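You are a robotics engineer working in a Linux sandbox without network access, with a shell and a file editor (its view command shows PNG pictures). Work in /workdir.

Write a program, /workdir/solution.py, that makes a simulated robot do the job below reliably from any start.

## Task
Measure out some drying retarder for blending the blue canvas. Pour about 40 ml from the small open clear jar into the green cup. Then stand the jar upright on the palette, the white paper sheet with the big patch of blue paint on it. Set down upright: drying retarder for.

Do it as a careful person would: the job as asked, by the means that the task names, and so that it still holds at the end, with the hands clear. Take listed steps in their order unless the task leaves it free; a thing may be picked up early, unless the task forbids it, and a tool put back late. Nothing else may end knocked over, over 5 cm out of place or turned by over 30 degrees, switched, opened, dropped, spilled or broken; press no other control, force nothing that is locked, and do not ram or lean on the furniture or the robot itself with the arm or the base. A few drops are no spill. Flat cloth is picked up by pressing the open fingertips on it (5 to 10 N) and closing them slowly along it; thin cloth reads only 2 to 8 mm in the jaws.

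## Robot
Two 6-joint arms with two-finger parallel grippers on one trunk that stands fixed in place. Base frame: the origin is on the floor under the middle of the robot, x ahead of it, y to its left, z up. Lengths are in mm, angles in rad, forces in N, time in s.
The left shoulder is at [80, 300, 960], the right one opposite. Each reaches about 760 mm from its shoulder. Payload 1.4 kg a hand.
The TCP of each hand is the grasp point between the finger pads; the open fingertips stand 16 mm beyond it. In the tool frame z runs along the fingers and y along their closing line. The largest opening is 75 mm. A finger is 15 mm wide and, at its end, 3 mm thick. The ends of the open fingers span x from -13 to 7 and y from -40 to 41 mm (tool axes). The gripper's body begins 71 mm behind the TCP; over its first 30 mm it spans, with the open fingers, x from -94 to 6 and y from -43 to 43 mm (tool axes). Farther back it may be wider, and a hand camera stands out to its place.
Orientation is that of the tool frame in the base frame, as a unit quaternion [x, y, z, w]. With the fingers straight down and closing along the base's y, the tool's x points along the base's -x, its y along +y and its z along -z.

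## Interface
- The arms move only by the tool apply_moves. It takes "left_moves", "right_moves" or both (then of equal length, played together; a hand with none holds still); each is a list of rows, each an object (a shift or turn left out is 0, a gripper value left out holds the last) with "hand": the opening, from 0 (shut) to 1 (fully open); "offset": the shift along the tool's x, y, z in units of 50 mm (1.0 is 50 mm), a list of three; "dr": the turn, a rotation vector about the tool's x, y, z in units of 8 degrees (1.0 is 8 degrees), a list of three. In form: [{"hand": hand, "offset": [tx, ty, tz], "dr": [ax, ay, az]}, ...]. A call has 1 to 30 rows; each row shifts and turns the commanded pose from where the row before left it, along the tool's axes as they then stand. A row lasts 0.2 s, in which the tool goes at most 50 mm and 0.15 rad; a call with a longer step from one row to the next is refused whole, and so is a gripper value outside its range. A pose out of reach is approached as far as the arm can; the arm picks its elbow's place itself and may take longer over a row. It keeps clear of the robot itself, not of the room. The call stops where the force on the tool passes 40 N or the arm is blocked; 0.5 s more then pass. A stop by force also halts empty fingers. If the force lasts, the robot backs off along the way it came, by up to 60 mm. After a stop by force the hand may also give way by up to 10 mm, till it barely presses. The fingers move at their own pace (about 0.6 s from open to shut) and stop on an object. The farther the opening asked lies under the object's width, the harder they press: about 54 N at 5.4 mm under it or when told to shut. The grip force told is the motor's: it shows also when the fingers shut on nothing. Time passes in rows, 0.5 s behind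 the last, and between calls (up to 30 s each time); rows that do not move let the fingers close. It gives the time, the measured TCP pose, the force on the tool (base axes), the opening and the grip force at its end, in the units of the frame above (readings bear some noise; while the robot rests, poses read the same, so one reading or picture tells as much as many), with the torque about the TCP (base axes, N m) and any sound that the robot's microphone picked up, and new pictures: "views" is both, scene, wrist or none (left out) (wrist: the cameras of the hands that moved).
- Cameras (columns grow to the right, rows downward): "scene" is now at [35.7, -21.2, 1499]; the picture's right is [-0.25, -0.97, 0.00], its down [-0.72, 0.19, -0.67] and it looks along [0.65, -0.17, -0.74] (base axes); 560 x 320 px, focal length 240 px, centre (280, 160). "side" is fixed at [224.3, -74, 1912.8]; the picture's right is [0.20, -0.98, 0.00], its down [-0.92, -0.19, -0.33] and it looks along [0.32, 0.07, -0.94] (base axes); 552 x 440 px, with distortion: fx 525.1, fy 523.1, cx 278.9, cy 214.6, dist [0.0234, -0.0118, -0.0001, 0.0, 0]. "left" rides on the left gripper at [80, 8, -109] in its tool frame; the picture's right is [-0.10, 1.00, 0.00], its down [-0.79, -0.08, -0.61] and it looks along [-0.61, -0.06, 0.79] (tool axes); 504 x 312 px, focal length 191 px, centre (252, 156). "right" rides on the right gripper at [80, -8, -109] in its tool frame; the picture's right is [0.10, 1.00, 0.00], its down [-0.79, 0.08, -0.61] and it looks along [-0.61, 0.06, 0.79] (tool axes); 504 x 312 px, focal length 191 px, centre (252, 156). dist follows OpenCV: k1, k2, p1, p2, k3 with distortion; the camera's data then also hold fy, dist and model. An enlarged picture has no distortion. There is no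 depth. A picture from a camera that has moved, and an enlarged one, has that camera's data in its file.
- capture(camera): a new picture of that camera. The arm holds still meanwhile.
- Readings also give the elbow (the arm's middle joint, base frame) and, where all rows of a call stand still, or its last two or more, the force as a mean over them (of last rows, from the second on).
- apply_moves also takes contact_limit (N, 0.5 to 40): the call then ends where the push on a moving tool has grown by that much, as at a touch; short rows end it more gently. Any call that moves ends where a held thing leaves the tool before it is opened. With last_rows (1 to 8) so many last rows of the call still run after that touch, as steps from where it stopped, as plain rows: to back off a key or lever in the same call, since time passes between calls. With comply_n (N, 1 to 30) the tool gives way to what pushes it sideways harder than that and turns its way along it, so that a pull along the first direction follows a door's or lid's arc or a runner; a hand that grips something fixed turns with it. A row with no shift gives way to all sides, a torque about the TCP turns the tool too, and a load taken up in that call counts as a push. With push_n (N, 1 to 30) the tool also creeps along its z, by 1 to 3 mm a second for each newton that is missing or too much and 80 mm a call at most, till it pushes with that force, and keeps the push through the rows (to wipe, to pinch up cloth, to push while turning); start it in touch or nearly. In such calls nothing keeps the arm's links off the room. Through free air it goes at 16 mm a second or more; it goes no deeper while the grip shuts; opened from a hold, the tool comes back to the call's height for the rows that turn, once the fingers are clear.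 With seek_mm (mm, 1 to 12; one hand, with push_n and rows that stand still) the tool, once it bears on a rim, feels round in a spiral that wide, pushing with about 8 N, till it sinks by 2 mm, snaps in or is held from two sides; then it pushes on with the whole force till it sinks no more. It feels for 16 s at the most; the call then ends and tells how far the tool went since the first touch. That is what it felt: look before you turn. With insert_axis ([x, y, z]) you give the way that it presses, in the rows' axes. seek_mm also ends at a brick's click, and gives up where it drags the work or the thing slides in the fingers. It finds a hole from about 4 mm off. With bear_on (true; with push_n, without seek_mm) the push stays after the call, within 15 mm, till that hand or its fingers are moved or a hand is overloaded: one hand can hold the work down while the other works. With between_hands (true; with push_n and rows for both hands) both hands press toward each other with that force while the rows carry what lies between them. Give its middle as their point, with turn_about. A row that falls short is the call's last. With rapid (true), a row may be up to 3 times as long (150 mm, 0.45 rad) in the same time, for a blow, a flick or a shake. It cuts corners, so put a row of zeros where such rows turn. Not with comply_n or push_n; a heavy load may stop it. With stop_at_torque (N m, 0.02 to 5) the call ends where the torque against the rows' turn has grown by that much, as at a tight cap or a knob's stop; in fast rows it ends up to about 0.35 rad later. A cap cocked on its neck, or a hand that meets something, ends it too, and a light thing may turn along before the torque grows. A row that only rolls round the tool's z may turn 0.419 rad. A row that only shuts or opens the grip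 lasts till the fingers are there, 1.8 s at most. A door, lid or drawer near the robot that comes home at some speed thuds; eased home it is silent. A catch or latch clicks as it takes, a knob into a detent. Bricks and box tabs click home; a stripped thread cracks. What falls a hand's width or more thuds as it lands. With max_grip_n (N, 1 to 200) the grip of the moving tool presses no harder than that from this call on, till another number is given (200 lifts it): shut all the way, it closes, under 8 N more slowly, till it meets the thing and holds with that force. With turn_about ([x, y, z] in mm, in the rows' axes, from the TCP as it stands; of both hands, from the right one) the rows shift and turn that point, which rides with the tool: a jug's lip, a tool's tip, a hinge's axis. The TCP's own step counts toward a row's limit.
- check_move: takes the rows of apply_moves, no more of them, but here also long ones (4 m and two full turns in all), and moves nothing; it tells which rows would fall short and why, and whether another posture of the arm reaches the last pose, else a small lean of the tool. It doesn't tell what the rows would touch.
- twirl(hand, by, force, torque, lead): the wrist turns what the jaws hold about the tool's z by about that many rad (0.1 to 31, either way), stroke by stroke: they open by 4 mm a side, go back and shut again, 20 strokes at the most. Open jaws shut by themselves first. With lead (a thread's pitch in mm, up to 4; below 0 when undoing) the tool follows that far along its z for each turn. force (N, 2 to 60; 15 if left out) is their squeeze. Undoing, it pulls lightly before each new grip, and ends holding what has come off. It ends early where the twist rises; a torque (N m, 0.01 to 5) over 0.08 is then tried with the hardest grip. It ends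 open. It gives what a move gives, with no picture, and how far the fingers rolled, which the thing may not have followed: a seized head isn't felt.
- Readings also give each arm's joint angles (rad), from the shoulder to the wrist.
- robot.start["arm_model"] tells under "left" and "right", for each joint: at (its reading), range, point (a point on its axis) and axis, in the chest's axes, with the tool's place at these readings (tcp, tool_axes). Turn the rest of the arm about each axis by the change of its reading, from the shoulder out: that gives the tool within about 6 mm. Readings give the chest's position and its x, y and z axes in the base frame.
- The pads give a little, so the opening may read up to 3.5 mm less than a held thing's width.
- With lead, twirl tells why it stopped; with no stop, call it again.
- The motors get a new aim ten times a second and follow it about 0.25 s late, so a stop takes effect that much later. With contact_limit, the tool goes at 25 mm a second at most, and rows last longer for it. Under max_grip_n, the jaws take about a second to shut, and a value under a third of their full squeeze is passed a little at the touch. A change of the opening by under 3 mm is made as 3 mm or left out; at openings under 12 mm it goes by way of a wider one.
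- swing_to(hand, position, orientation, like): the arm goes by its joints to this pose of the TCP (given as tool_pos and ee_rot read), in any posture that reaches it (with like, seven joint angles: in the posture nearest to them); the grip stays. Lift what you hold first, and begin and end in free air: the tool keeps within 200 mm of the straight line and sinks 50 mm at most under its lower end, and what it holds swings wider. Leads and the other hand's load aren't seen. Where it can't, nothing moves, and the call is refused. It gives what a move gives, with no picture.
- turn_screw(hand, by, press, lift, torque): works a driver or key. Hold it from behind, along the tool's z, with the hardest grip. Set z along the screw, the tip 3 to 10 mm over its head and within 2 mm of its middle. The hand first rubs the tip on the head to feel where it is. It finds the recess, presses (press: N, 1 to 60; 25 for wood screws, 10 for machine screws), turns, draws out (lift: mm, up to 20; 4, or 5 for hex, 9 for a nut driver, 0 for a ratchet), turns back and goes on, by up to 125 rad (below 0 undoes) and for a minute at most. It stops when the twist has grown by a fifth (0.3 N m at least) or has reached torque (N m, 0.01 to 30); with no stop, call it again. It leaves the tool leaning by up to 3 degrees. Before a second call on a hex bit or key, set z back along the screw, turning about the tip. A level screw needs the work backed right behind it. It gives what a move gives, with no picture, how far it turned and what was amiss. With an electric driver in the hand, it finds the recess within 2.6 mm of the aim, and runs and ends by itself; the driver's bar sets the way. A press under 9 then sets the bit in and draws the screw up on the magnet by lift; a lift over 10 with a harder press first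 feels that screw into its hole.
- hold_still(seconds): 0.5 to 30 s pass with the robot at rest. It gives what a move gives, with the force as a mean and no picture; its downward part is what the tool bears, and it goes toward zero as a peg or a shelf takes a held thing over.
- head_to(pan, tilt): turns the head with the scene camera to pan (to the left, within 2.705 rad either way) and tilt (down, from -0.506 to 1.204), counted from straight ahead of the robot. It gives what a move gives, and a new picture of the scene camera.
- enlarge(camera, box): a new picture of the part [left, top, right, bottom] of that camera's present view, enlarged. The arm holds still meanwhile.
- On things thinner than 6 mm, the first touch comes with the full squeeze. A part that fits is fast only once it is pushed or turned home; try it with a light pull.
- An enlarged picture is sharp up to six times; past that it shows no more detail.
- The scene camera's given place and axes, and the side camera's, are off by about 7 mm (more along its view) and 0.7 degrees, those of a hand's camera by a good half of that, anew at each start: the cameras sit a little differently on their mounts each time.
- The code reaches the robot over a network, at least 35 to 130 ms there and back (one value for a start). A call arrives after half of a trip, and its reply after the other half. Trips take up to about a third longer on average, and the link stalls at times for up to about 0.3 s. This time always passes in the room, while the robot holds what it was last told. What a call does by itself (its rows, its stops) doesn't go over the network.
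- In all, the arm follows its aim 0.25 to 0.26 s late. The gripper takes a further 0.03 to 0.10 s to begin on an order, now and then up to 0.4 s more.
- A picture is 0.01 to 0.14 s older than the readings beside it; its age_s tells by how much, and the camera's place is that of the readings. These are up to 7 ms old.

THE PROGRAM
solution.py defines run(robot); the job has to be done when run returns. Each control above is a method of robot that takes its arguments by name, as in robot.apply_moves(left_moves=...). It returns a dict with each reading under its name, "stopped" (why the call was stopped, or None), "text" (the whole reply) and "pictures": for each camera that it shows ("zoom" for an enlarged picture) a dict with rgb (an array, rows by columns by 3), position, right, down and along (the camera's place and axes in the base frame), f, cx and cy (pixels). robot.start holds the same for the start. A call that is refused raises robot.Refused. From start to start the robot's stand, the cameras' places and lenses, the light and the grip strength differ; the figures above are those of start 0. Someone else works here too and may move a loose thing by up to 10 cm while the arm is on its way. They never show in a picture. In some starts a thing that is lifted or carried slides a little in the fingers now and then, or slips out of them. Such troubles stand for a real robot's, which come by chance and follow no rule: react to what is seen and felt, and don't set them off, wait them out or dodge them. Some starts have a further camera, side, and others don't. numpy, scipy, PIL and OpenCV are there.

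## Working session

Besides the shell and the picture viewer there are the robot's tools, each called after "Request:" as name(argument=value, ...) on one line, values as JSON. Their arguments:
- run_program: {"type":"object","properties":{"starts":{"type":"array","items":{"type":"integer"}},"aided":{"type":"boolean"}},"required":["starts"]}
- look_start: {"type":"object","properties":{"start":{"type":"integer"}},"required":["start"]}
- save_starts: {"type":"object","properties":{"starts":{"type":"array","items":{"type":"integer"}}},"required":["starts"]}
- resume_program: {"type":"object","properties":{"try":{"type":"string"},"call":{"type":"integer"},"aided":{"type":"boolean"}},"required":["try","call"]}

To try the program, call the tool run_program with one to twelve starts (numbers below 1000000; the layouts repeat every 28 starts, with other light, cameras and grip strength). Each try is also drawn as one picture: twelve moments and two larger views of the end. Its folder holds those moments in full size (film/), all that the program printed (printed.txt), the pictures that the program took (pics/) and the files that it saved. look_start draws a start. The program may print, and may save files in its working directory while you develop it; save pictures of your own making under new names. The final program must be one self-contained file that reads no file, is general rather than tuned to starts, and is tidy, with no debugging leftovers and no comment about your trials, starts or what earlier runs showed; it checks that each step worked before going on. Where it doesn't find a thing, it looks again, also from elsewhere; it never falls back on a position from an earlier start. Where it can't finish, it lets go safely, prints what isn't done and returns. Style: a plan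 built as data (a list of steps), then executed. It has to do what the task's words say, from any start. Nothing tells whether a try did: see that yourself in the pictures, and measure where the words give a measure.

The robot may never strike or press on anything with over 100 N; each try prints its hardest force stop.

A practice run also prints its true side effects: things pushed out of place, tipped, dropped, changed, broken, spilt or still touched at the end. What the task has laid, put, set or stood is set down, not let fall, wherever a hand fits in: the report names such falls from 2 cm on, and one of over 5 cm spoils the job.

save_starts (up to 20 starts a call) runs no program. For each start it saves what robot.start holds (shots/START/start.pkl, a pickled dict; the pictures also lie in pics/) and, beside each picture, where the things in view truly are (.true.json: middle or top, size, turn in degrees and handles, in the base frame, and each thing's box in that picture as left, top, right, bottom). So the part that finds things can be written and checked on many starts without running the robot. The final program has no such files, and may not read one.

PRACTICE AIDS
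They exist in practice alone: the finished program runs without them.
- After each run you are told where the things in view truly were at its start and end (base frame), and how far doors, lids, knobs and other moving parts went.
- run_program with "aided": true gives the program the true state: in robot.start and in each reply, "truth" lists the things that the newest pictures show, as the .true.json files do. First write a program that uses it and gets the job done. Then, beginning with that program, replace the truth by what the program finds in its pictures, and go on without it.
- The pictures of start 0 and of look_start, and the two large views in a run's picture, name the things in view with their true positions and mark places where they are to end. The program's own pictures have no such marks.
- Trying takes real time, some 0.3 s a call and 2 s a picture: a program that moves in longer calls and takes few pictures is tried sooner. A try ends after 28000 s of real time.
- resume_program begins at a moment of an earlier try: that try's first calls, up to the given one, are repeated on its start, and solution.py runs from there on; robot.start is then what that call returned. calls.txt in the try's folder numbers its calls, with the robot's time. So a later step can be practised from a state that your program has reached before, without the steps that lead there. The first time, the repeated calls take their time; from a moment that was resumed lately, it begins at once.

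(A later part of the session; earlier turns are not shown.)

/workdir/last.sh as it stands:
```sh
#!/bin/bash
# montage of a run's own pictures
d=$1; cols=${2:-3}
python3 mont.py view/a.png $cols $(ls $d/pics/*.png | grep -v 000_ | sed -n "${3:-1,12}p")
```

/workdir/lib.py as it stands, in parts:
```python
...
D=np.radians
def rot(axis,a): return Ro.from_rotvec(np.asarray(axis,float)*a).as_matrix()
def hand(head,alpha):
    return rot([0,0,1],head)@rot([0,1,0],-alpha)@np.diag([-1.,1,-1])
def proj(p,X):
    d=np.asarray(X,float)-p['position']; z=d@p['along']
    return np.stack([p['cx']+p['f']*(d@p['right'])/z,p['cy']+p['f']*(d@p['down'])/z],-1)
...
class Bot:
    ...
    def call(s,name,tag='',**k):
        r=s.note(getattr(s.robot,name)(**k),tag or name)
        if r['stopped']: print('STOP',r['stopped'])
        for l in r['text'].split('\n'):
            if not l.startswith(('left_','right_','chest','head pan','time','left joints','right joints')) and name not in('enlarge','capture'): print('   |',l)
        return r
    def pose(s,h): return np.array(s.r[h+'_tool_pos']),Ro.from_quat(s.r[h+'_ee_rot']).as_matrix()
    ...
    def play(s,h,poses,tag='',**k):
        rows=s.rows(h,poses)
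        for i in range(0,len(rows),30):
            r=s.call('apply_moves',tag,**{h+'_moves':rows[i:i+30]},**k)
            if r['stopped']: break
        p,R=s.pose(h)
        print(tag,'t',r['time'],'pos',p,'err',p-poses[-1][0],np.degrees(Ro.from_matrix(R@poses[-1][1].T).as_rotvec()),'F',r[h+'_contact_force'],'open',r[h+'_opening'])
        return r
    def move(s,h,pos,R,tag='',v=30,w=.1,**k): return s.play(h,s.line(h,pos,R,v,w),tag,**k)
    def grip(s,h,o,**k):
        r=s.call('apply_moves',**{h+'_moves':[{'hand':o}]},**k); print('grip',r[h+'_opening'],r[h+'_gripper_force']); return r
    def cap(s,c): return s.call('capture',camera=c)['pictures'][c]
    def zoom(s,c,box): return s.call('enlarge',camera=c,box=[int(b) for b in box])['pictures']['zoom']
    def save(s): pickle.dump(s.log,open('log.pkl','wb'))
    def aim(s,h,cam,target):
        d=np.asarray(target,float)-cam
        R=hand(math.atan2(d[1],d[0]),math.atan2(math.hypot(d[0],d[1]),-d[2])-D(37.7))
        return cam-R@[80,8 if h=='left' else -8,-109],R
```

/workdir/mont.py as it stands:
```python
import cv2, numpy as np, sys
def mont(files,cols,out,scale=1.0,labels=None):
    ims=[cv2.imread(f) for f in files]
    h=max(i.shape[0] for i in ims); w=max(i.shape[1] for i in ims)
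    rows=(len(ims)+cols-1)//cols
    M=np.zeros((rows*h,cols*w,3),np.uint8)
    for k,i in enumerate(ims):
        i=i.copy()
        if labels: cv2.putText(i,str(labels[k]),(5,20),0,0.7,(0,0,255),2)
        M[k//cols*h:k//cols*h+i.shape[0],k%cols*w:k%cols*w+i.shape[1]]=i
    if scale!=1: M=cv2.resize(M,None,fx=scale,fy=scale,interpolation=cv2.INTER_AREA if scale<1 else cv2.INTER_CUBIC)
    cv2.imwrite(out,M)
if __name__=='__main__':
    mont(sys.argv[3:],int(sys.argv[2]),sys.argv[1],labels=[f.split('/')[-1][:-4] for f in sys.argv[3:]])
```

```bash
cd /workdir; cut -c1-200 runs/008_start1/printed.txt | head -20;  head -30 runs/008_start1/calls.txt; ./last.sh runs/008_start1 3 1,6
```

```text
obs t 39.4 pos [ 453.4   21.7 1050.1] err [-0.72 -0.95  3.03] [ 0.47 -0.42  0.21] F [-7.2, -5.1, -4.6] open 74.9
th 25 t 43.7 pos [522.6 253.5 988.3] err [-3.9   2.37  3.63] [ 0.32 -0.36  0.41] F [-1.9, -0.1, -0.5] open 0.0
   JAR [482.0, -27.0, 901.0] 0 72.0 ['name', 'centre', 'size', 'yaw', 'tilt', 'foot_top_z'] {'name': 'mixing cup', 'centre': [530.0, 300.0, 910.0], 'size': [74.0, 72.0, 100.0], 'yaw': 90.0, 'tilt': 0,
   | left hand out of reach, approached as far as the arm can: row 24 (row 24: the arm can't take that pose from this posture; short by 3.0 mm and 0.0 rad)
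th 40 t 50.8 pos [ 556.4  496.  1063. ] err [ -3.82 -25.61 -12.39] [0.72 0.4  0.42] F [2.0, 0.9, 1.2] open 0.0
   JAR [482.0, -27.0, 901.0] 0 72.0 ['name', 'centre', 'size', 'yaw', 'tilt', 'foot_top_z'] {'name': 'mixing cup', 'centre': [530.0, 300.0, 910.0], 'size': [74.0, 72.0, 100.0], 'yaw': 90.0, 'tilt': 0,
   | left hand out of reach, approached as far as the arm can: row 3 (row 3: the arm can't take that pose from this posture; short by 6.0 mm and 0.0 rad)
th 48 t 53.8 pos [ 556.6  499.2 1069.6] err [ -37.17 -263.53  -80.77] [ 9.33 -2.1   0.6 ] F [-2.3, -1.9, -1.1] open 0.0
   JAR [482.0, -27.0, 901.0] 0 72.0 ['name', 'centre', 'size', 'yaw', 'tilt', 'foot_top_z'] {'name': 'mixing cup', 'centre': [530.0, 300.0, 910.0], 'size': [74.0, 72.0, 100.0], 'yaw': 90.0, 'tilt': 0,
   | left hand out of reach, approached as far as the arm can: row 2 (row 2: the arm can't take that pose from this posture; short by 3.0 mm and 0.0 rad)
th 51 t 56.7 pos [ 556.4  500.8 1068.2] err [ -37.52 -264.85  -91.36] [12.19 -2.58  0.45] F [-2.7, -2.4, -0.4] open 0.0
   JAR [482.0, -27.0, 901.0] 0 72.0 ['name', 'centre', 'size', 'yaw', 'tilt', 'foot_top_z'] {'name': 'mixing cup', 'centre': [530.0, 300.0, 910.0], 'size': [74.0, 72.0, 100.0], 'yaw': 90.0, 'tilt': 0,
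   | left hand out of reach, approached as far as the arm can: row 2 (row 2: the arm can't take that pose from this posture; short by 3.0 mm and 0.0 rad)
th 54 t 59.6 pos [ 555.8  501.5 1070.9] err [ -37.9  -265.61  -89.85] [15.46 -3.43  0.7 ] F [-1.5, -2.1, 0.4] open 0.0
   JAR [482.0, -27.0, 901.0] 0 72.0 ['name', 'centre', 'size', 'yaw', 'tilt', 'foot_top_z'] {'name': 'mixing cup', 'centre': [530.0, 300.0, 910.0], 'size': [74.0, 72.0, 100.0], 'yaw': 90.0, 'tilt': 0,
   | left hand out of reach, approached as far as the arm can: row 2 (row 2: the arm can't take that pose from this posture; short by 3.0 mm and 0.0 rad)
th 57 t 62.7 pos [ 554.9  503.  1061.8] err [ -38.2  -264.8  -104.25] [17.41 -2.76  0.43] F [3.6, 1.2, -0.1] open 0.0
   JAR [482.0, -27.0, 901.0] 0 72.0 ['name', 'centre', 'size', 'yaw', 'tilt', 'foot_top_z'] {'name': 'mixing cup', 'centre': [530.0, 300.0, 910.0], 'size': [74.0, 72.0, 100.0], 'yaw': 90.0, 'tilt': 0,
   | left hand out of reach, approached as far as the arm can: row 2 (row 2: the arm can't take that pose from this posture; short by 3.0 mm and 0.0 rad)
th 60 t 65.7 pos [ 554.5  503.7 1061.1] err [ -37.72 -265.73  -98.45] [20.33 -3.22  0.52] F [1.7, -0.4, 0.3] open 0.0
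1 1.6 s apply_moves
2 3.2 s apply_moves
3 8.4 s apply_moves
4 12.0 s apply_moves
5 15.4 s apply_moves
6 15.5 s capture
7 17.3 s apply_moves
8 18.1 s apply_moves
9 19.2 s hold_still
10 21.0 s apply_moves
11 23.4 s apply_moves
12 24.2 s apply_moves
13 24.3 s enlarge
14 25.9 s apply_moves
15 26.0 s enlarge
16 26.1 s enlarge
17 28.5 s apply_moves
18 28.6 s enlarge
19 28.7 s enlarge
20 31.2 s apply_moves
21 35.2 s apply_moves
22 35.3 s capture
23 36.4 s hold_still
24 39.4 s apply_moves
25 40.9 s head_to
26 43.7 s apply_moves
27 43.8 s enlarge
28 45.4 s hold_still
29 50.8 s apply_moves
30 51.0 s enlarge
```

View /workdir/runs/008_start1/film.png

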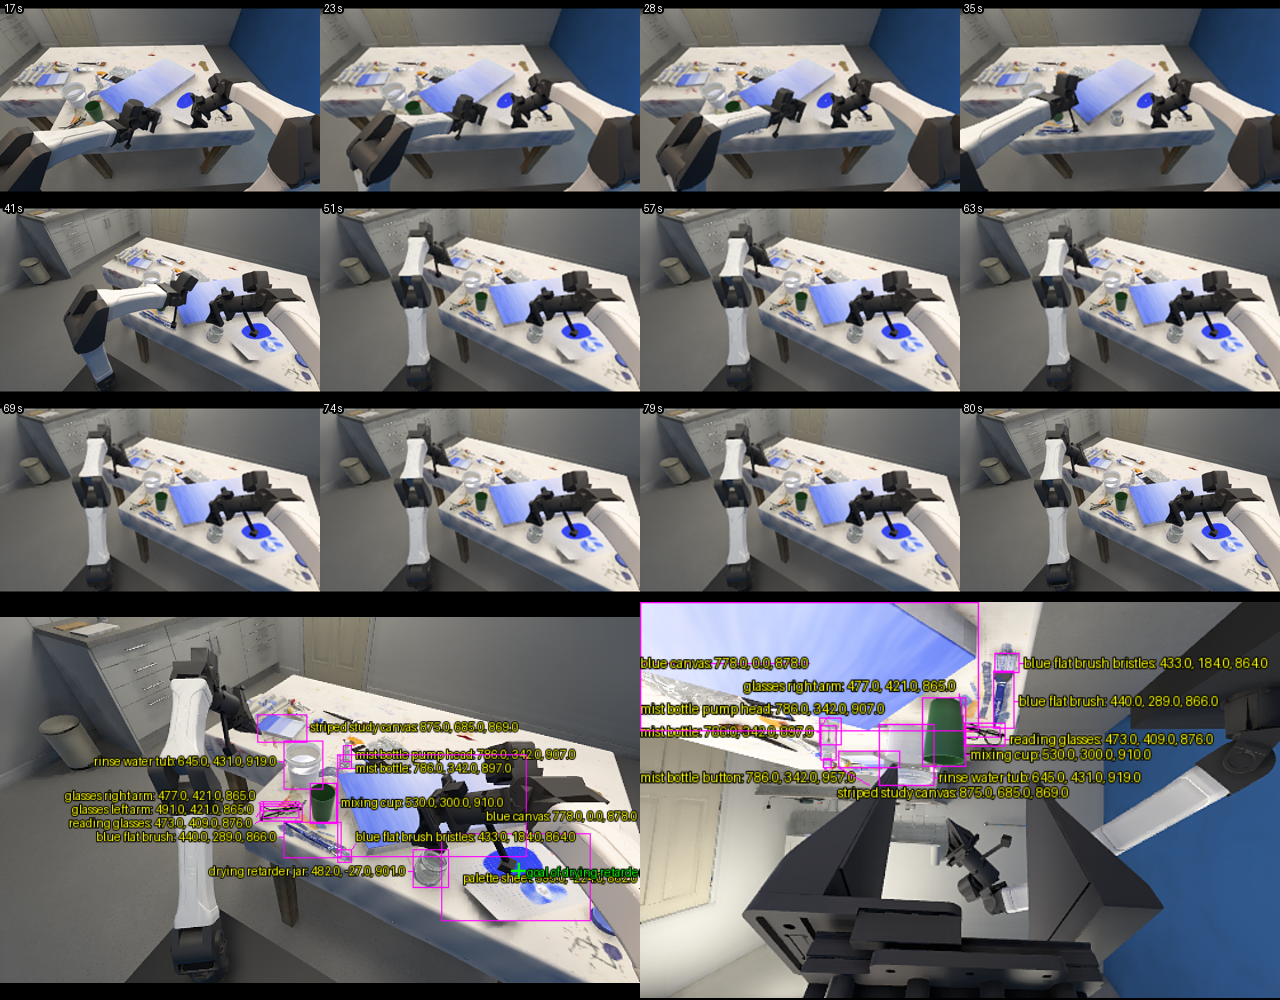

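```bash
cd /workdir; python3 -c "
import cv2,numpy as np
a=cv2.imread('runs/006_start1/pics/013_zoom.png')[::-1,::-1][:, 110:380]
b=cv2.imread('runs/003_start1/pics/022_zoom.png')[8:320,135:405]
m=cv2.resize(np.hstack([a,b]),None,fx=3,fy=3,interpolation=cv2.INTER_CUBIC)
cv2.imwrite('view/a.png',m)"; cat runs/006_start1/pics/013_zoom.json
```

```text
{"position": [332.2, 108.6, 916.9], "right": [0.6423, 0.7624, 0.0795], "down": [-0.086, -0.0314, 0.9958], "along": [0.7617, -0.6464, 0.0454], "f": 594.9, "cx": 252.0, "cy": 274.2, "age_s": 0.037}
```

View /workdir/view/a.png

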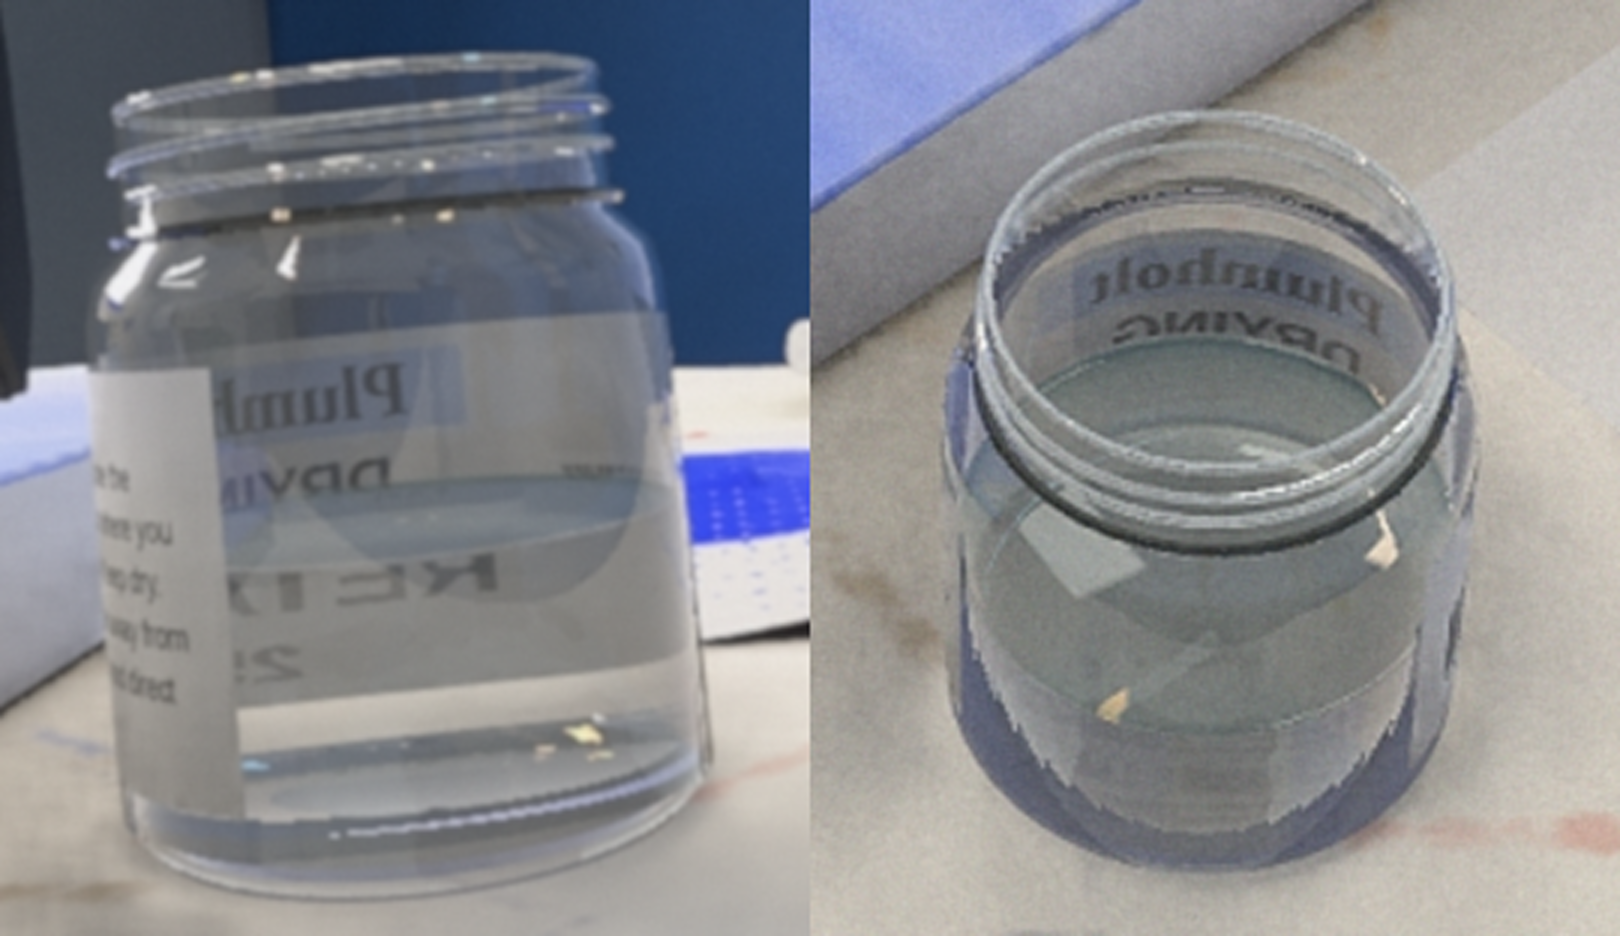

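```bash
cd /workdir; cat > exp.py <<'E'
def run(robot):
    b=Bot(robot)
    b.call('hold_still',seconds=.5)
    J=np.array([493,-19,901.]); C=np.array([530,300,910.])
    hd=math.atan2(J[1]-300,J[0]-60); f=np.array([math.cos(hd),math.sin(hd),0]); l=np.array([-f[1],f[0],0])
    R=hand(hd,D(55)); G=np.r_[J[:2],882]+4*l+4*f
    def jar():
        t=b.T['drying retarder jar']; p,Q=b.pose('left'); print('   JAR',t['centre'],t['tilt'],t['yaw'],'in tool',Q.T@(t['centre']-p))
    b.move('left',G-50*f+[0,0,8],R,'grasp',v=10)
    b.move('left',G,R,'grasp',v=10)
    b.move('left',G,R,'grasp',v=10)
    b.grip('left',0)
    b.zoom('right',[151,71,313,171]); jar()
    for z in (20,20,40,70,100,130):
        b.move('left',G+[0,0,z],R,'lift',v=10); jar()
        if b.r['left_opening']<50: return
    b.zoom('right',[131,81,373,231]); jar()
    b.move('left',[500,200,1010],hand(D(20),D(55)),'carry',v=20); jar()
    if b.r['left_opening']<50: return
    b.move('right',*b.aim('right',np.array([430,-110,1060.]),[530,300,1030]),'obs')
    s=b.call('head_to',pan=.5,tilt=.8)['pictures']['scene']
    hd=D(20); phi=D(60); R0=hand(hd,D(55)); pd=np.array([math.cos(hd+phi),math.sin(hd+phi),0]); ax=np.cross([0,0,1],pd)
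    off=np.array(b.T['drying retarder jar']['centre'])-b.pose('left')[0]
    for th in (25,40,48,51,54,57,60,63,66,40,0):
        T=rot(ax,D(th)); lip=np.r_[C[:2],995+max(0,45-th)*1.3]-12*pd
        cen=lip-T@(28*pd+[0,0,41])
        b.move('left',cen-off,T@R0,f'th {th}',v=15,w=.06)
        z=b.zoom('left',[252-130,165-80,252+130,165+80]); jar()
        if b.r['left_opening']<50: return
        off=np.array(b.T['drying retarder jar']['centre'])-b.pose('left')[0]
        if th>=48:
            u=proj(s,[530,285,975]); b.zoom('scene',[u[0]-47,u[1]-27,u[0]+47,u[1]+27])
            b.zoom('right',[252-60,140-37,252+60,140+37])
        b.call('hold_still',seconds=1)
    b.save()
E
cat lib.py exp.py > solution.py
```

```text
(no output)
```

Request:
resume_program(try="runs/005_start1", call=8, aided=true)

```text
start 1: the program ran to its end; ended at 83 s after 63 calls; force stops 0; side effects: retarder is still touched; picture: runs/009_start1/film.png
truly, at the start (base frame, mm): drying retarder jar middle [493.0, -19.0, 901.0], turned 82.0 degrees; mixing cup middle [530.0, 300.0, 910.0], turned 90.0 degrees; palette sheet middle [595.0, -224.0, 862.0], its own corners [[773.0, -262.0, 860.0], [572.0, -43.0, 860.0], [426.0, -187.0, 896.0], [618.0, -404.0, 860.0]], 100% lying open; blue flat brush middle [440.0, 289.0, 866.0], turned -94.0 degrees; blue flat brush bristles middle [433.0, 184.0, 864.0], turned to 0.3 degrees (shut 0.0, open 55.0); reading glasses middle [473.0, 409.0, 876.0], turned 139.0 degrees; drying retarder jar lid middle [565.0, -419.0, 867.0], turned 90.0 degrees; glasses right arm middle [477.0, 421.0, 865.0], turned to 0.0 degrees (shut 0.0, open 87.0); glasses left arm middle [491.0, 421.0, 865.0], turned to -0.0 degrees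 (shut 0.0, open 77.0); clear dust cap middle [662.0, -370.0, 876.0], turned 90.0 degrees; titanium white tube cap middle [725.0, -386.0, 880.0], turned 78.0 degrees; titanium white paint tube middle [707.0, -448.0, 871.0], turned 78.0 degrees; rinse water tub middle [645.0, 431.0, 919.0], turned 147.0 degrees
truly, at the end (base frame, mm): drying retarder jar middle [516.0, 254.0, 1003.0], turned 135.0 degrees; mixing cup middle [522.0, 313.0, 914.0], turned 107.0 degrees; palette sheet middle [595.0, -224.0, 862.0], its own corners [[773.0, -262.0, 860.0], [572.0, -43.0, 860.0], [426.0, -187.0, 896.0], [618.0, -404.0, 860.0]], 100% lying open; blue flat brush middle [440.0, 289.0, 866.0], turned -94.0 degrees; blue flat brush bristles middle [433.0, 184.0, 864.0], turned to 0.3 degrees (shut 0.0, open 55.0); reading glasses middle [473.0, 409.0, 876.0], turned 139.0 degrees; glasses left arm middle [491.0, 421.0, 865.0], turned to -0.0 degrees (shut 0.0, open 77.0); glasses right arm middle [477.0, 421.0, 865.0], turned to 0.0 degrees (shut 0.0, open 87.0); rinse water tub middle [645.0, 431.0, 919.0], turned 147.0 degrees; mist bottle button middle [786.0, 342.0, 957.0], slid to -0.0 (shut 0.0, open 6.0); mist bottle pump head middle [786.0, 342.0, 907.0], turned -20.0 degrees; mist bottle middle [786.0, 342.0, 897.0], turned -20.0 degrees; blue canvas middle [778.0, 0.0, 878.0], turned 131.0 degrees; black canvas label middle [874.0, 275.0, 861.0], its own corners [[861.0, 186.0, 868.0], [944.0, 334.0, 860.0], [888.0, 365.0, 860.0], [805.0, 217.0, 869.0]], 100% lying open; clear plastic wrapper middle [952.0, 216.0, 871.0], its own corners [[960.0, 108.0, 860.0], [1049.0, 265.0, 863.0], [943.0, 324.0, 860.0], [855.0, 171.0, 860.0]], 87% lying open
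truly, parts that move: blue flat brush bristles turns from 0 (shut) to 55 (open) degrees: 0.3 at the start, 0.3 to 0.3 on the way, 0.3 at the end; glasses right arm turns from 0 (shut) to 87 (open) degrees: 0 at the start, 0 to 0 on the way, 0 at the end; glasses left arm turns from 0 (shut) to 77 (open) degrees: -0 at the start, -0 to -0 on the way, -0 at the end; mist bottle button slides from 0 (shut) to 6 (open) mm: -0 at the start, -0 to -0 on the way, -0 at the end
t 34.9 pos [ 498.6  -17.2 1011. ] err [ 0.01  0.95 -1.  ] [ 0.01 -0.18  0.14] F [0.2, -0.1, -3.4] open 65.7
   JAR [490.0, -18.0, 1025.0] 1 82.0 in tool [ -7.8   -5.7  -13.31]
   JAR [490.0, -18.0, 1025.0] 1 82.0 in tool [ -7.8   -5.7  -13.31]
carry t 39.0 pos [ 500.   193.1 1014.3] err [ 0.  -6.9  4.3] [-1.19 -0.   -1.28] F [1.9, -1.0, -2.3] open 65.7
   JAR [491.0, 187.0, 1030.0] 3 137.0 in tool [ -6.68  -3.2  -17.6 ]
obs t 42.0 pos [ 450.5   21.7 1053. ] err [-3.62 -0.95  5.93] [ 0.81 -0.58  0.86] F [-6.9, -5.1, -4.8] open 74.9
th 25 t 46.3 pos [527.4 252.8 988.9] err [-2.1   1.37  8.83] [-0.21 -1.09  0.91] F [-0.2, -0.7, 0.6] open 65.4
   JAR [518.0, 253.0, 1006.0] 27 138.0 in tool [ -5.49  -2.85 -18.51]
th 40 t 50.1 pos [533.5 238.9 981. ] err [ 4.48 -2.01 10.01] [-0.33 -1.75 -0.48] F [-7.1, -1.7, 0.5] open 65.4
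   JAR [525.0, 242.0, 997.0] 42 140.0 in tool [ -4.15  -3.85 -17.49]
th 48 t 53.2 pos [532.6 234.3 980.5] err [ 4.73 -2.33  8.13] [-0.43 -1.75 -0.43] F [2.2, -0.5, 3.6] open 65.4
   JAR [524.0, 238.0, 996.0] 50 143.0 in tool [ -2.64  -4.65 -17.3 ]
th 51 t 56.1 pos [531.1 234.4 979.9] err [ 3.18 -1.35  4.44] [-0.02 -1.3   0.17] F [0.9, -1.1, 3.6] open 65.4
   JAR [523.0, 239.0, 995.0] 52 145.0 in tool [ -2.9   -4.33 -16.96]
th 54 t 59.0 pos [526.3 231.3 978.5] err [-1.1  -3.41  0.05] [-0.85  0.01 -0.72] F [1.9, -0.4, 2.8] open 65.4
   JAR [518.0, 236.0, 993.0] 56 146.0 in tool [ -1.55  -4.25 -16.76]
th 57 t 61.7 pos [525.6 234.7 979.3] err [-2.    0.1  -2.35] [0.09 0.45 0.07] F [-3.9, -2.1, 1.0] open 65.4
   JAR [517.0, 239.0, 994.0] 58 148.0 in tool [ -0.7   -4.66 -16.92]
th 60 t 64.6 pos [526.6 238.2 981.1] err [-1.32  3.07 -2.95] [0.28 0.84 0.37] F [-4.0, -1.7, 1.0] open 65.4
   JAR [518.0, 244.0, 994.0] 61 150.0 in tool [ -0.94  -2.87 -16.28]
th 63 t 67.5 pos [525.7 237.2 980.8] err [-2.27  3.31 -7.63] [0.88 1.42 0.7 ] F [-1.2, -1.4, 0.7] open 65.4
   JAR [518.0, 243.0, 993.0] 64 152.0 in tool [ -0.95  -2.95 -15.24]
th 66 t 70.4 pos [524.9 237.9 983.4] err [-2.23  3.62 -8.3 ] [1.08 1.5  0.63] F [-2.8, -1.1, 0.2] open 65.4
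   JAR [517.0, 245.0, 995.0] 66 153.0 in tool [ -1.28  -2.19 -15.52]
th 40 t 75.3 pos [532.  231.1 979. ] err [ 4.48 -2.91  2.51] [-1.87 -0.6  -0.17] F [2.8, 0.5, 0.2] open 65.4
   JAR [524.0, 236.0, 995.0] 44 141.0 in tool [ -5.16  -2.86 -17.58]
th 0 t 81.4 pos [526.1 257.5 987. ] err [-4.95  1.79 -9.5 ] [ 0.39  2.15 -0.26] F [3.8, -1.0, -0.6] open 65.4
   JAR [516.0, 254.0, 1003.0] 3 135.0 in tool [ -6.38   0.42 -18.15]
```

```bash
cd /workdir; cut -c1-200 runs/009_start1/printed.txt | head -20; ls runs/009_start1/pics; python3 mont.py view/a.png 3 $(ls runs/009_start1/pics/*zoom.png | sed -n "5,16p");  python3 mont.py view/b.png 3 $(ls runs/009_start1/pics/*zoom.png | sed -n "17,31p")
```

```text
grasp t 21.0 pos [452.6  15.4 883.4] err [-5.74  3.9  -6.6 ] [0.46 1.02 0.04] F [-3.4, 3.1, -0.4] open 74.9
grasp t 23.4 pos [501.6 -20.4 886. ] err [ 3.01 -2.25  4.  ] [-0.63 -0.51  0.14] F [-3.3, 1.3, 0.0] open 74.9
grasp t 24.2 pos [501.4 -20.3 885.7] err [ 2.81 -2.15  3.7 ] [-0.52 -0.66  0.11] F [-0.1, -0.3, 0.0] open 74.9
grip 65.7 56.7
   JAR [492.0, -20.0, 901.0] 0 82.0 in tool [ -8.24  -5.99 -15.11]
lift t 27.1 pos [496.8 -16.9 887.3] err [ -1.79   1.25 -14.7 ] [0.82 0.79 0.02] F [2.2, -0.8, -3.9] open 65.7
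   JAR [488.0, -17.0, 902.0] 2 82.0 in tool [ -7.75  -5.25 -14.35]
lift t 28.3 pos [492.2 -12.6 889.3] err [ -6.39   5.55 -12.7 ] [1.77 2.21 0.1 ] F [0.2, -1.1, -3.4] open 65.7
   JAR [483.0, -14.0, 903.0] 4 82.0 in tool [ -6.79  -6.55 -13.61]
lift t 30.1 pos [497.7 -17.7 920.7] err [-0.89  0.45 -1.3 ] [ 0.11  0.43 -0.17] F [-0.7, 0.2, -4.4] open 65.7
   JAR [488.0, -18.0, 935.0] 1 82.0 in tool [ -7.23  -6.06 -14.48]
lift t 31.7 pos [497.4 -17.6 952.4] err [-1.19  0.55  0.4 ] [-0.11  0.07 -0.23] F [-0.9, 0.4, -3.7] open 65.7
   JAR [488.0, -19.0, 966.0] 1 82.0 in tool [ -7.28  -6.76 -13.29]
lift t 33.3 pos [498.6 -16.9 980.9] err [ 0.01  1.25 -1.1 ] [ 0.16 -0.23  0.1 ] F [-0.5, 0.0, -4.7] open 65.7
   JAR [490.0, -18.0, 995.0] 1 82.0 in tool [ -7.99  -5.91 -13.24]
lift t 34.9 pos [ 498.6  -17.2 1011. ] err [ 0.01  0.95 -1.  ] [ 0.01 -0.18  0.14] F [0.2, -0.1, -3.4] open 65.7
   JAR [490.0, -18.0, 1025.0] 1 82.0 in tool [ -7.8   -5.7  -13.31]
   JAR [490.0, -18.0, 1025.0] 1 82.0 in tool [ -7.8   -5.7  -13.31]
carry t 39.0 pos [ 500.   193.1 1014.3] err [ 0.  -6.9  4.3] [-1.19 -0.   -1.28] F [1.9, -1.0, -2.3] open 65.7
   JAR [491.0, 187.0, 1030.0] 3 137.0 in tool [ -6.68  -3.2  -17.6 ]
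019_zoom.json
019_zoom.png
027_zoom.json
027_zoom.png
031_scene.json
031_scene.png
033_zoom.json
033_zoom.png
037_zoom.json
037_zoom.png
040_zoom.json
040_zoom.png
041_zoom.json
041_zoom.png
042_zoom.json
042_zoom.png
046_zoom.json
046_zoom.png
047_zoom.json
047_zoom.png
048_zoom.json
048_zoom.png
051_zoom.json
051_zoom.png
052_zoom.json
052_zoom.png
053_zoom.json
053_zoom.png
057_zoom.json
057_zoom.png
058_zoom.json
058_zoom.png
059_zoom.json
059_zoom.png
062_zoom.json
062_zoom.png
063_zoom.json
063_zoom.png
064_zoom.json
064_zoom.png
068_zoom.json
068_zoom.png
069_zoom.json
069_zoom.png
070_zoom.json
070_zoom.png
073_zoom.json
073_zoom.png
074_zoom.json
074_zoom.png
075_zoom.json
075_zoom.png
079_zoom.json
079_zoom.png
083_zoom.json
083_zoom.png
```

View /workdir/view/a.png

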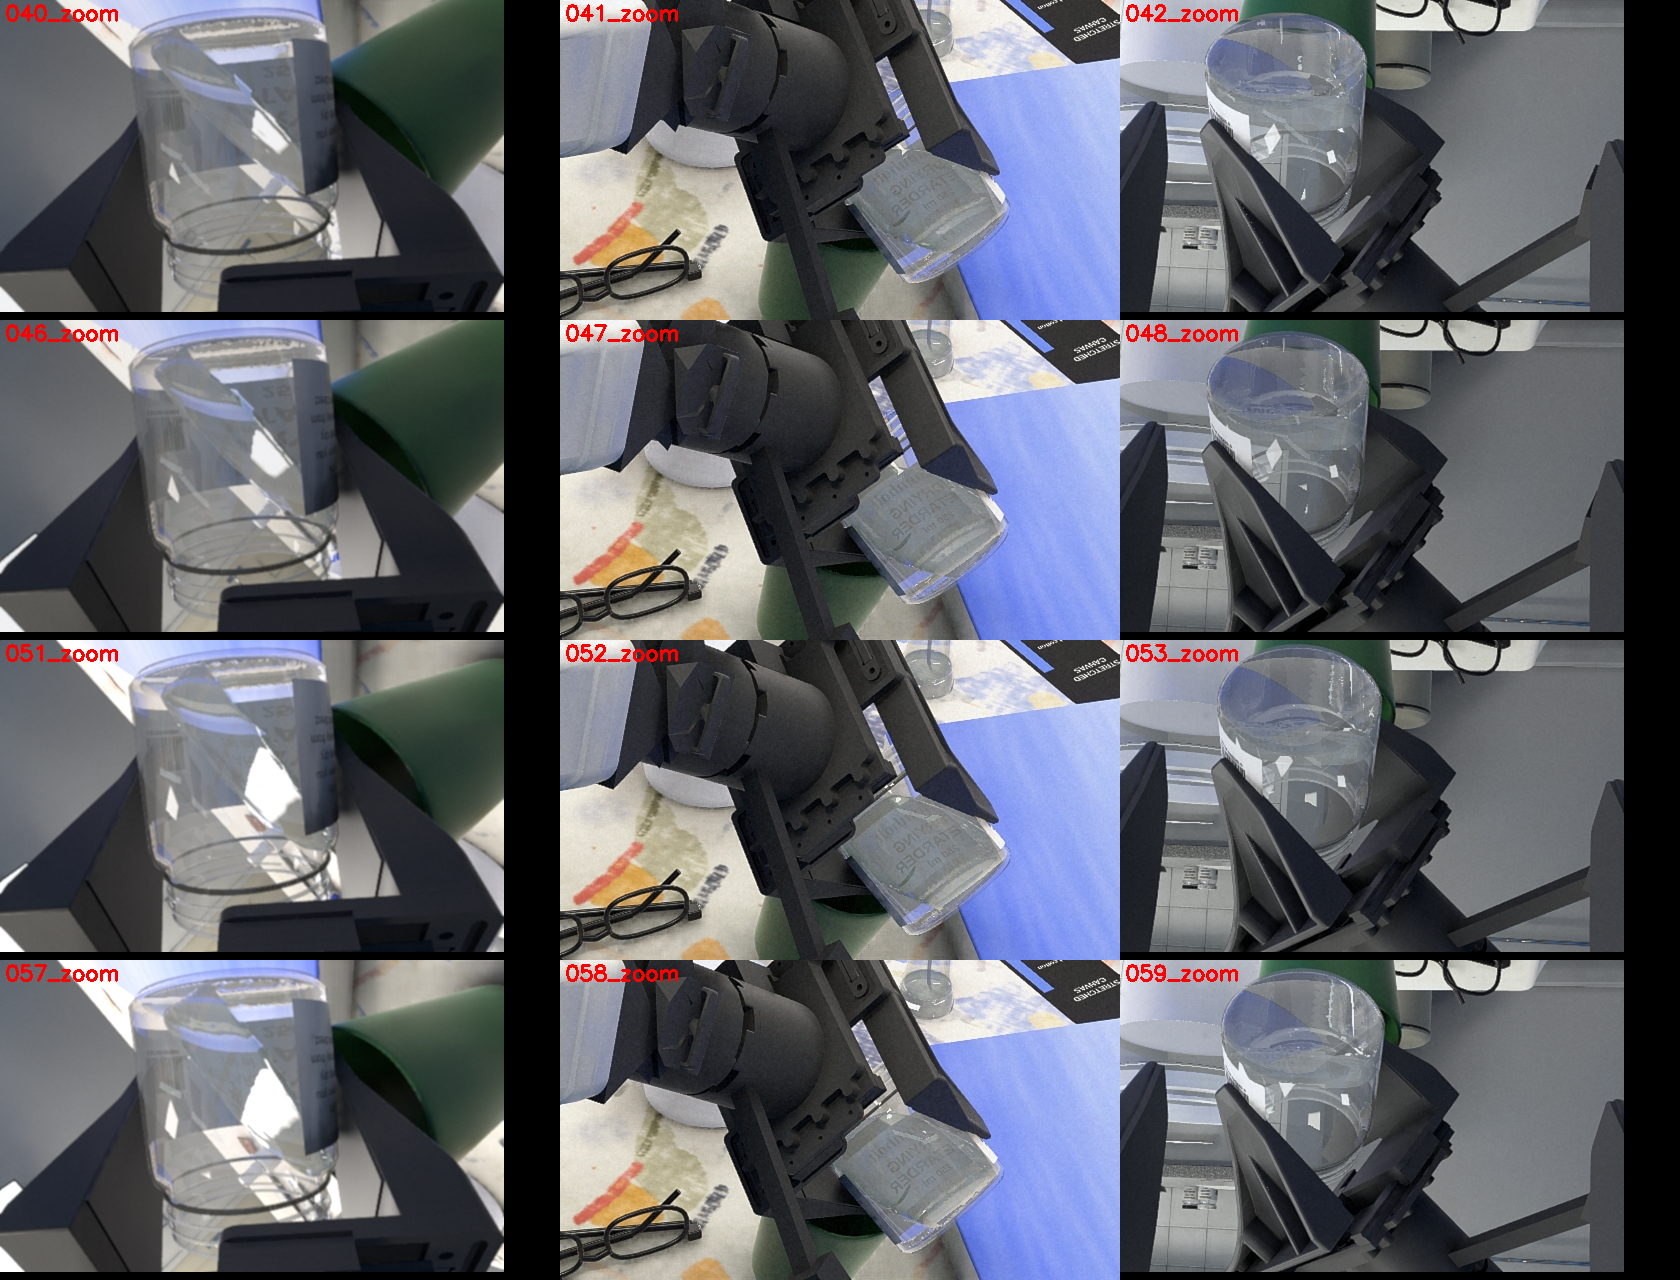

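View /workdir/view/b.png

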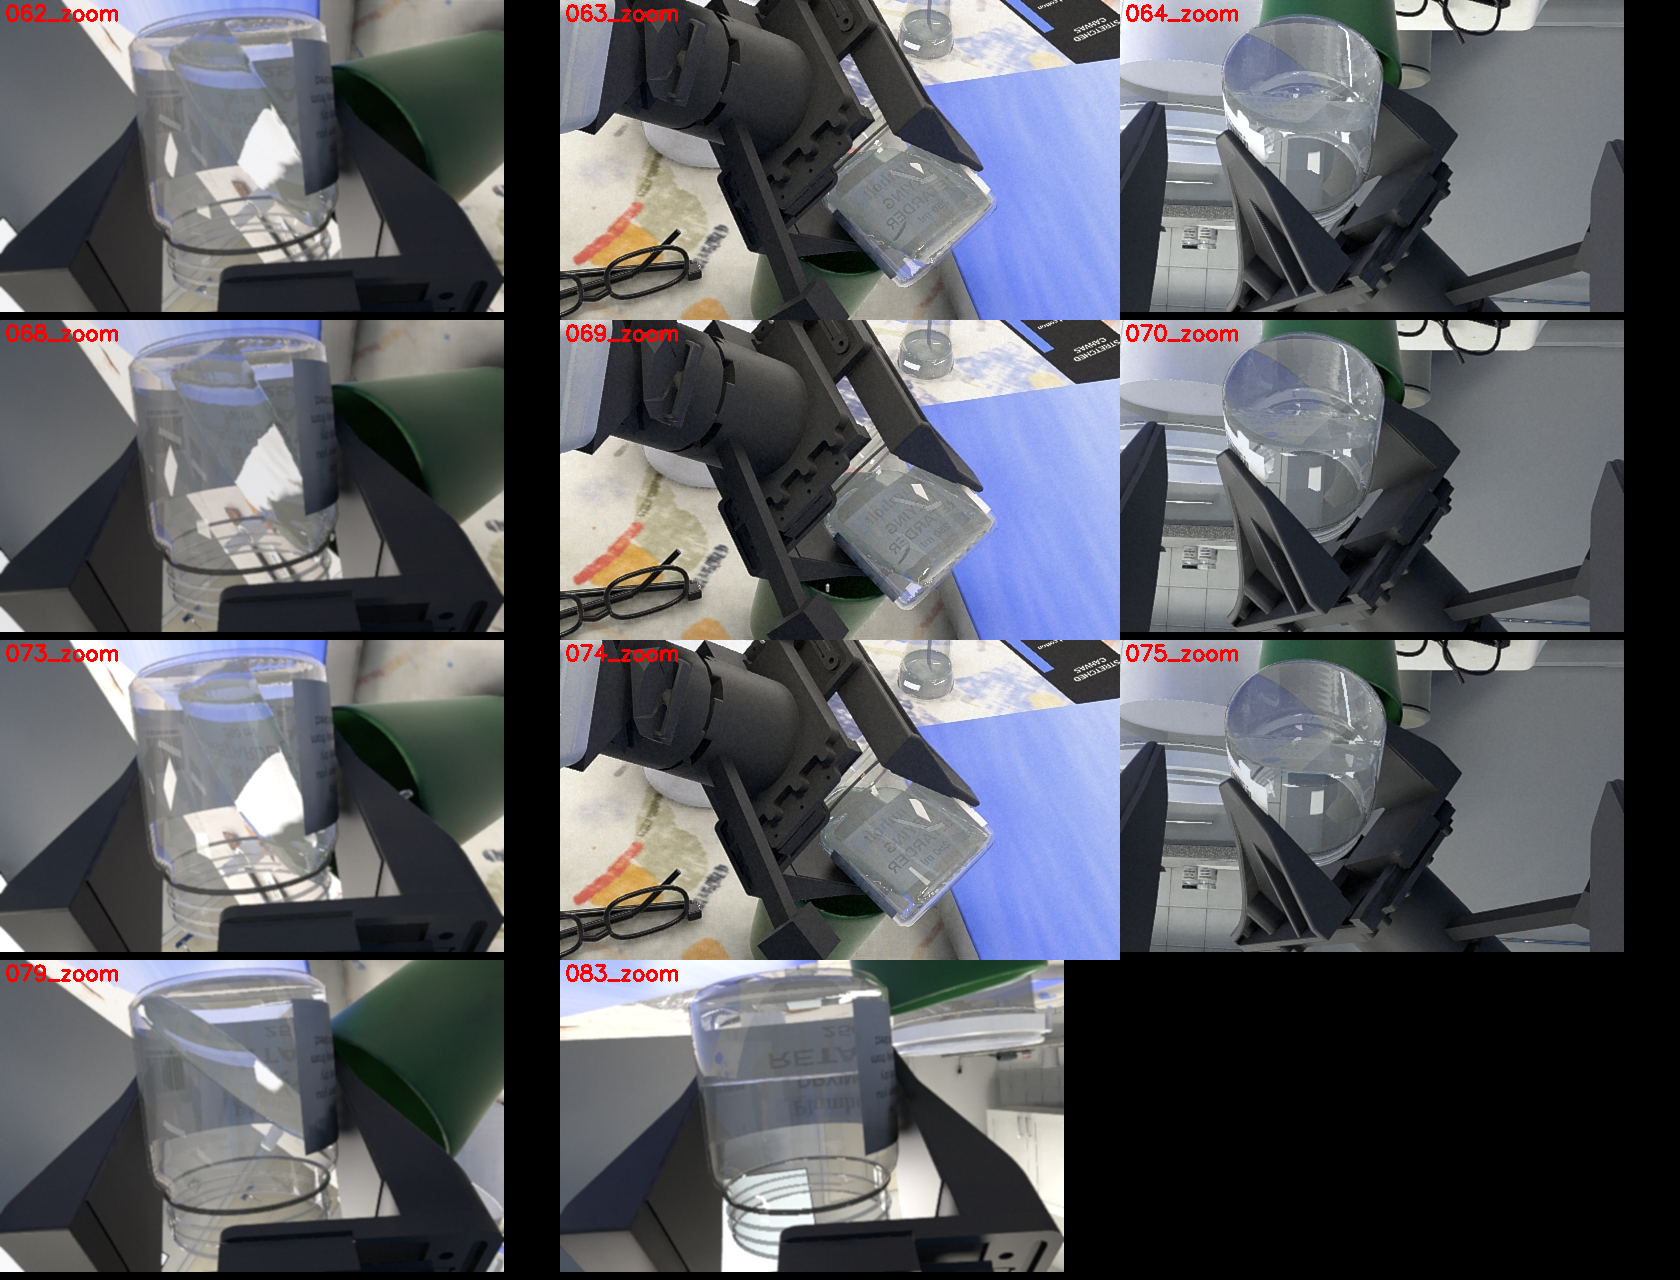

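```bash
cd /workdir; sed -i "s/^        print(tag,'t'/        if tag: print(tag,'t'/" lib.py; cat > exp.py <<'E'
def run(robot):
    b=Bot(robot)
    def park(h):
        s=1 if h=='left' else -1
        b.move(h,[340,s*450,1050],hand(D(s*28),D(55)),v=45,w=.14)
    for h in ('left','right'):
        p,R=b.pose(h); b.move(h,p+[0,0,100],R,v=45); park(h)
    s=b.call('head_to',pan=0,tilt=.85)['pictures']['scene']
    def J(): return np.array(b.T['drying retarder jar']['centre'])
    def zs(X,w): 
        u=proj(s,X); b.zoom('scene',[u[0]-w,u[1]-w*4/7,u[0]+w,u[1]+w*4/7])
    zs([520,-50,890],126); zs(J(),42)
    for h,al in (('left',52),('right',35)):
        y=300 if h=='left' else -300
        j=J(); hd=math.atan2(j[1]-y,j[0]-60); f=np.array([math.cos(hd),math.sin(hd),0]); R=hand(hd,D(al)); G=np.r_[j[:2],905]
        b.move(h,G-70*f+[0,0,110],R,v=45,w=.14)
        b.move(h,G-70*f+[0,0,10],R)
        p=b.cap(h); 
        if np.linalg.norm(J()-j)>3: print('JAR MOVED',j,J(),h)
        u=proj(p,j); b.zoom(h,[u[0]-105,max(0,u[1]-65),u[0]+105,max(0,u[1]-65)+130])
        b.move(h,G-70*f+[0,0,110],R); park(h)
    b.save()
E
cat lib.py exp.py > solution.py
```

```text
(no output)
```

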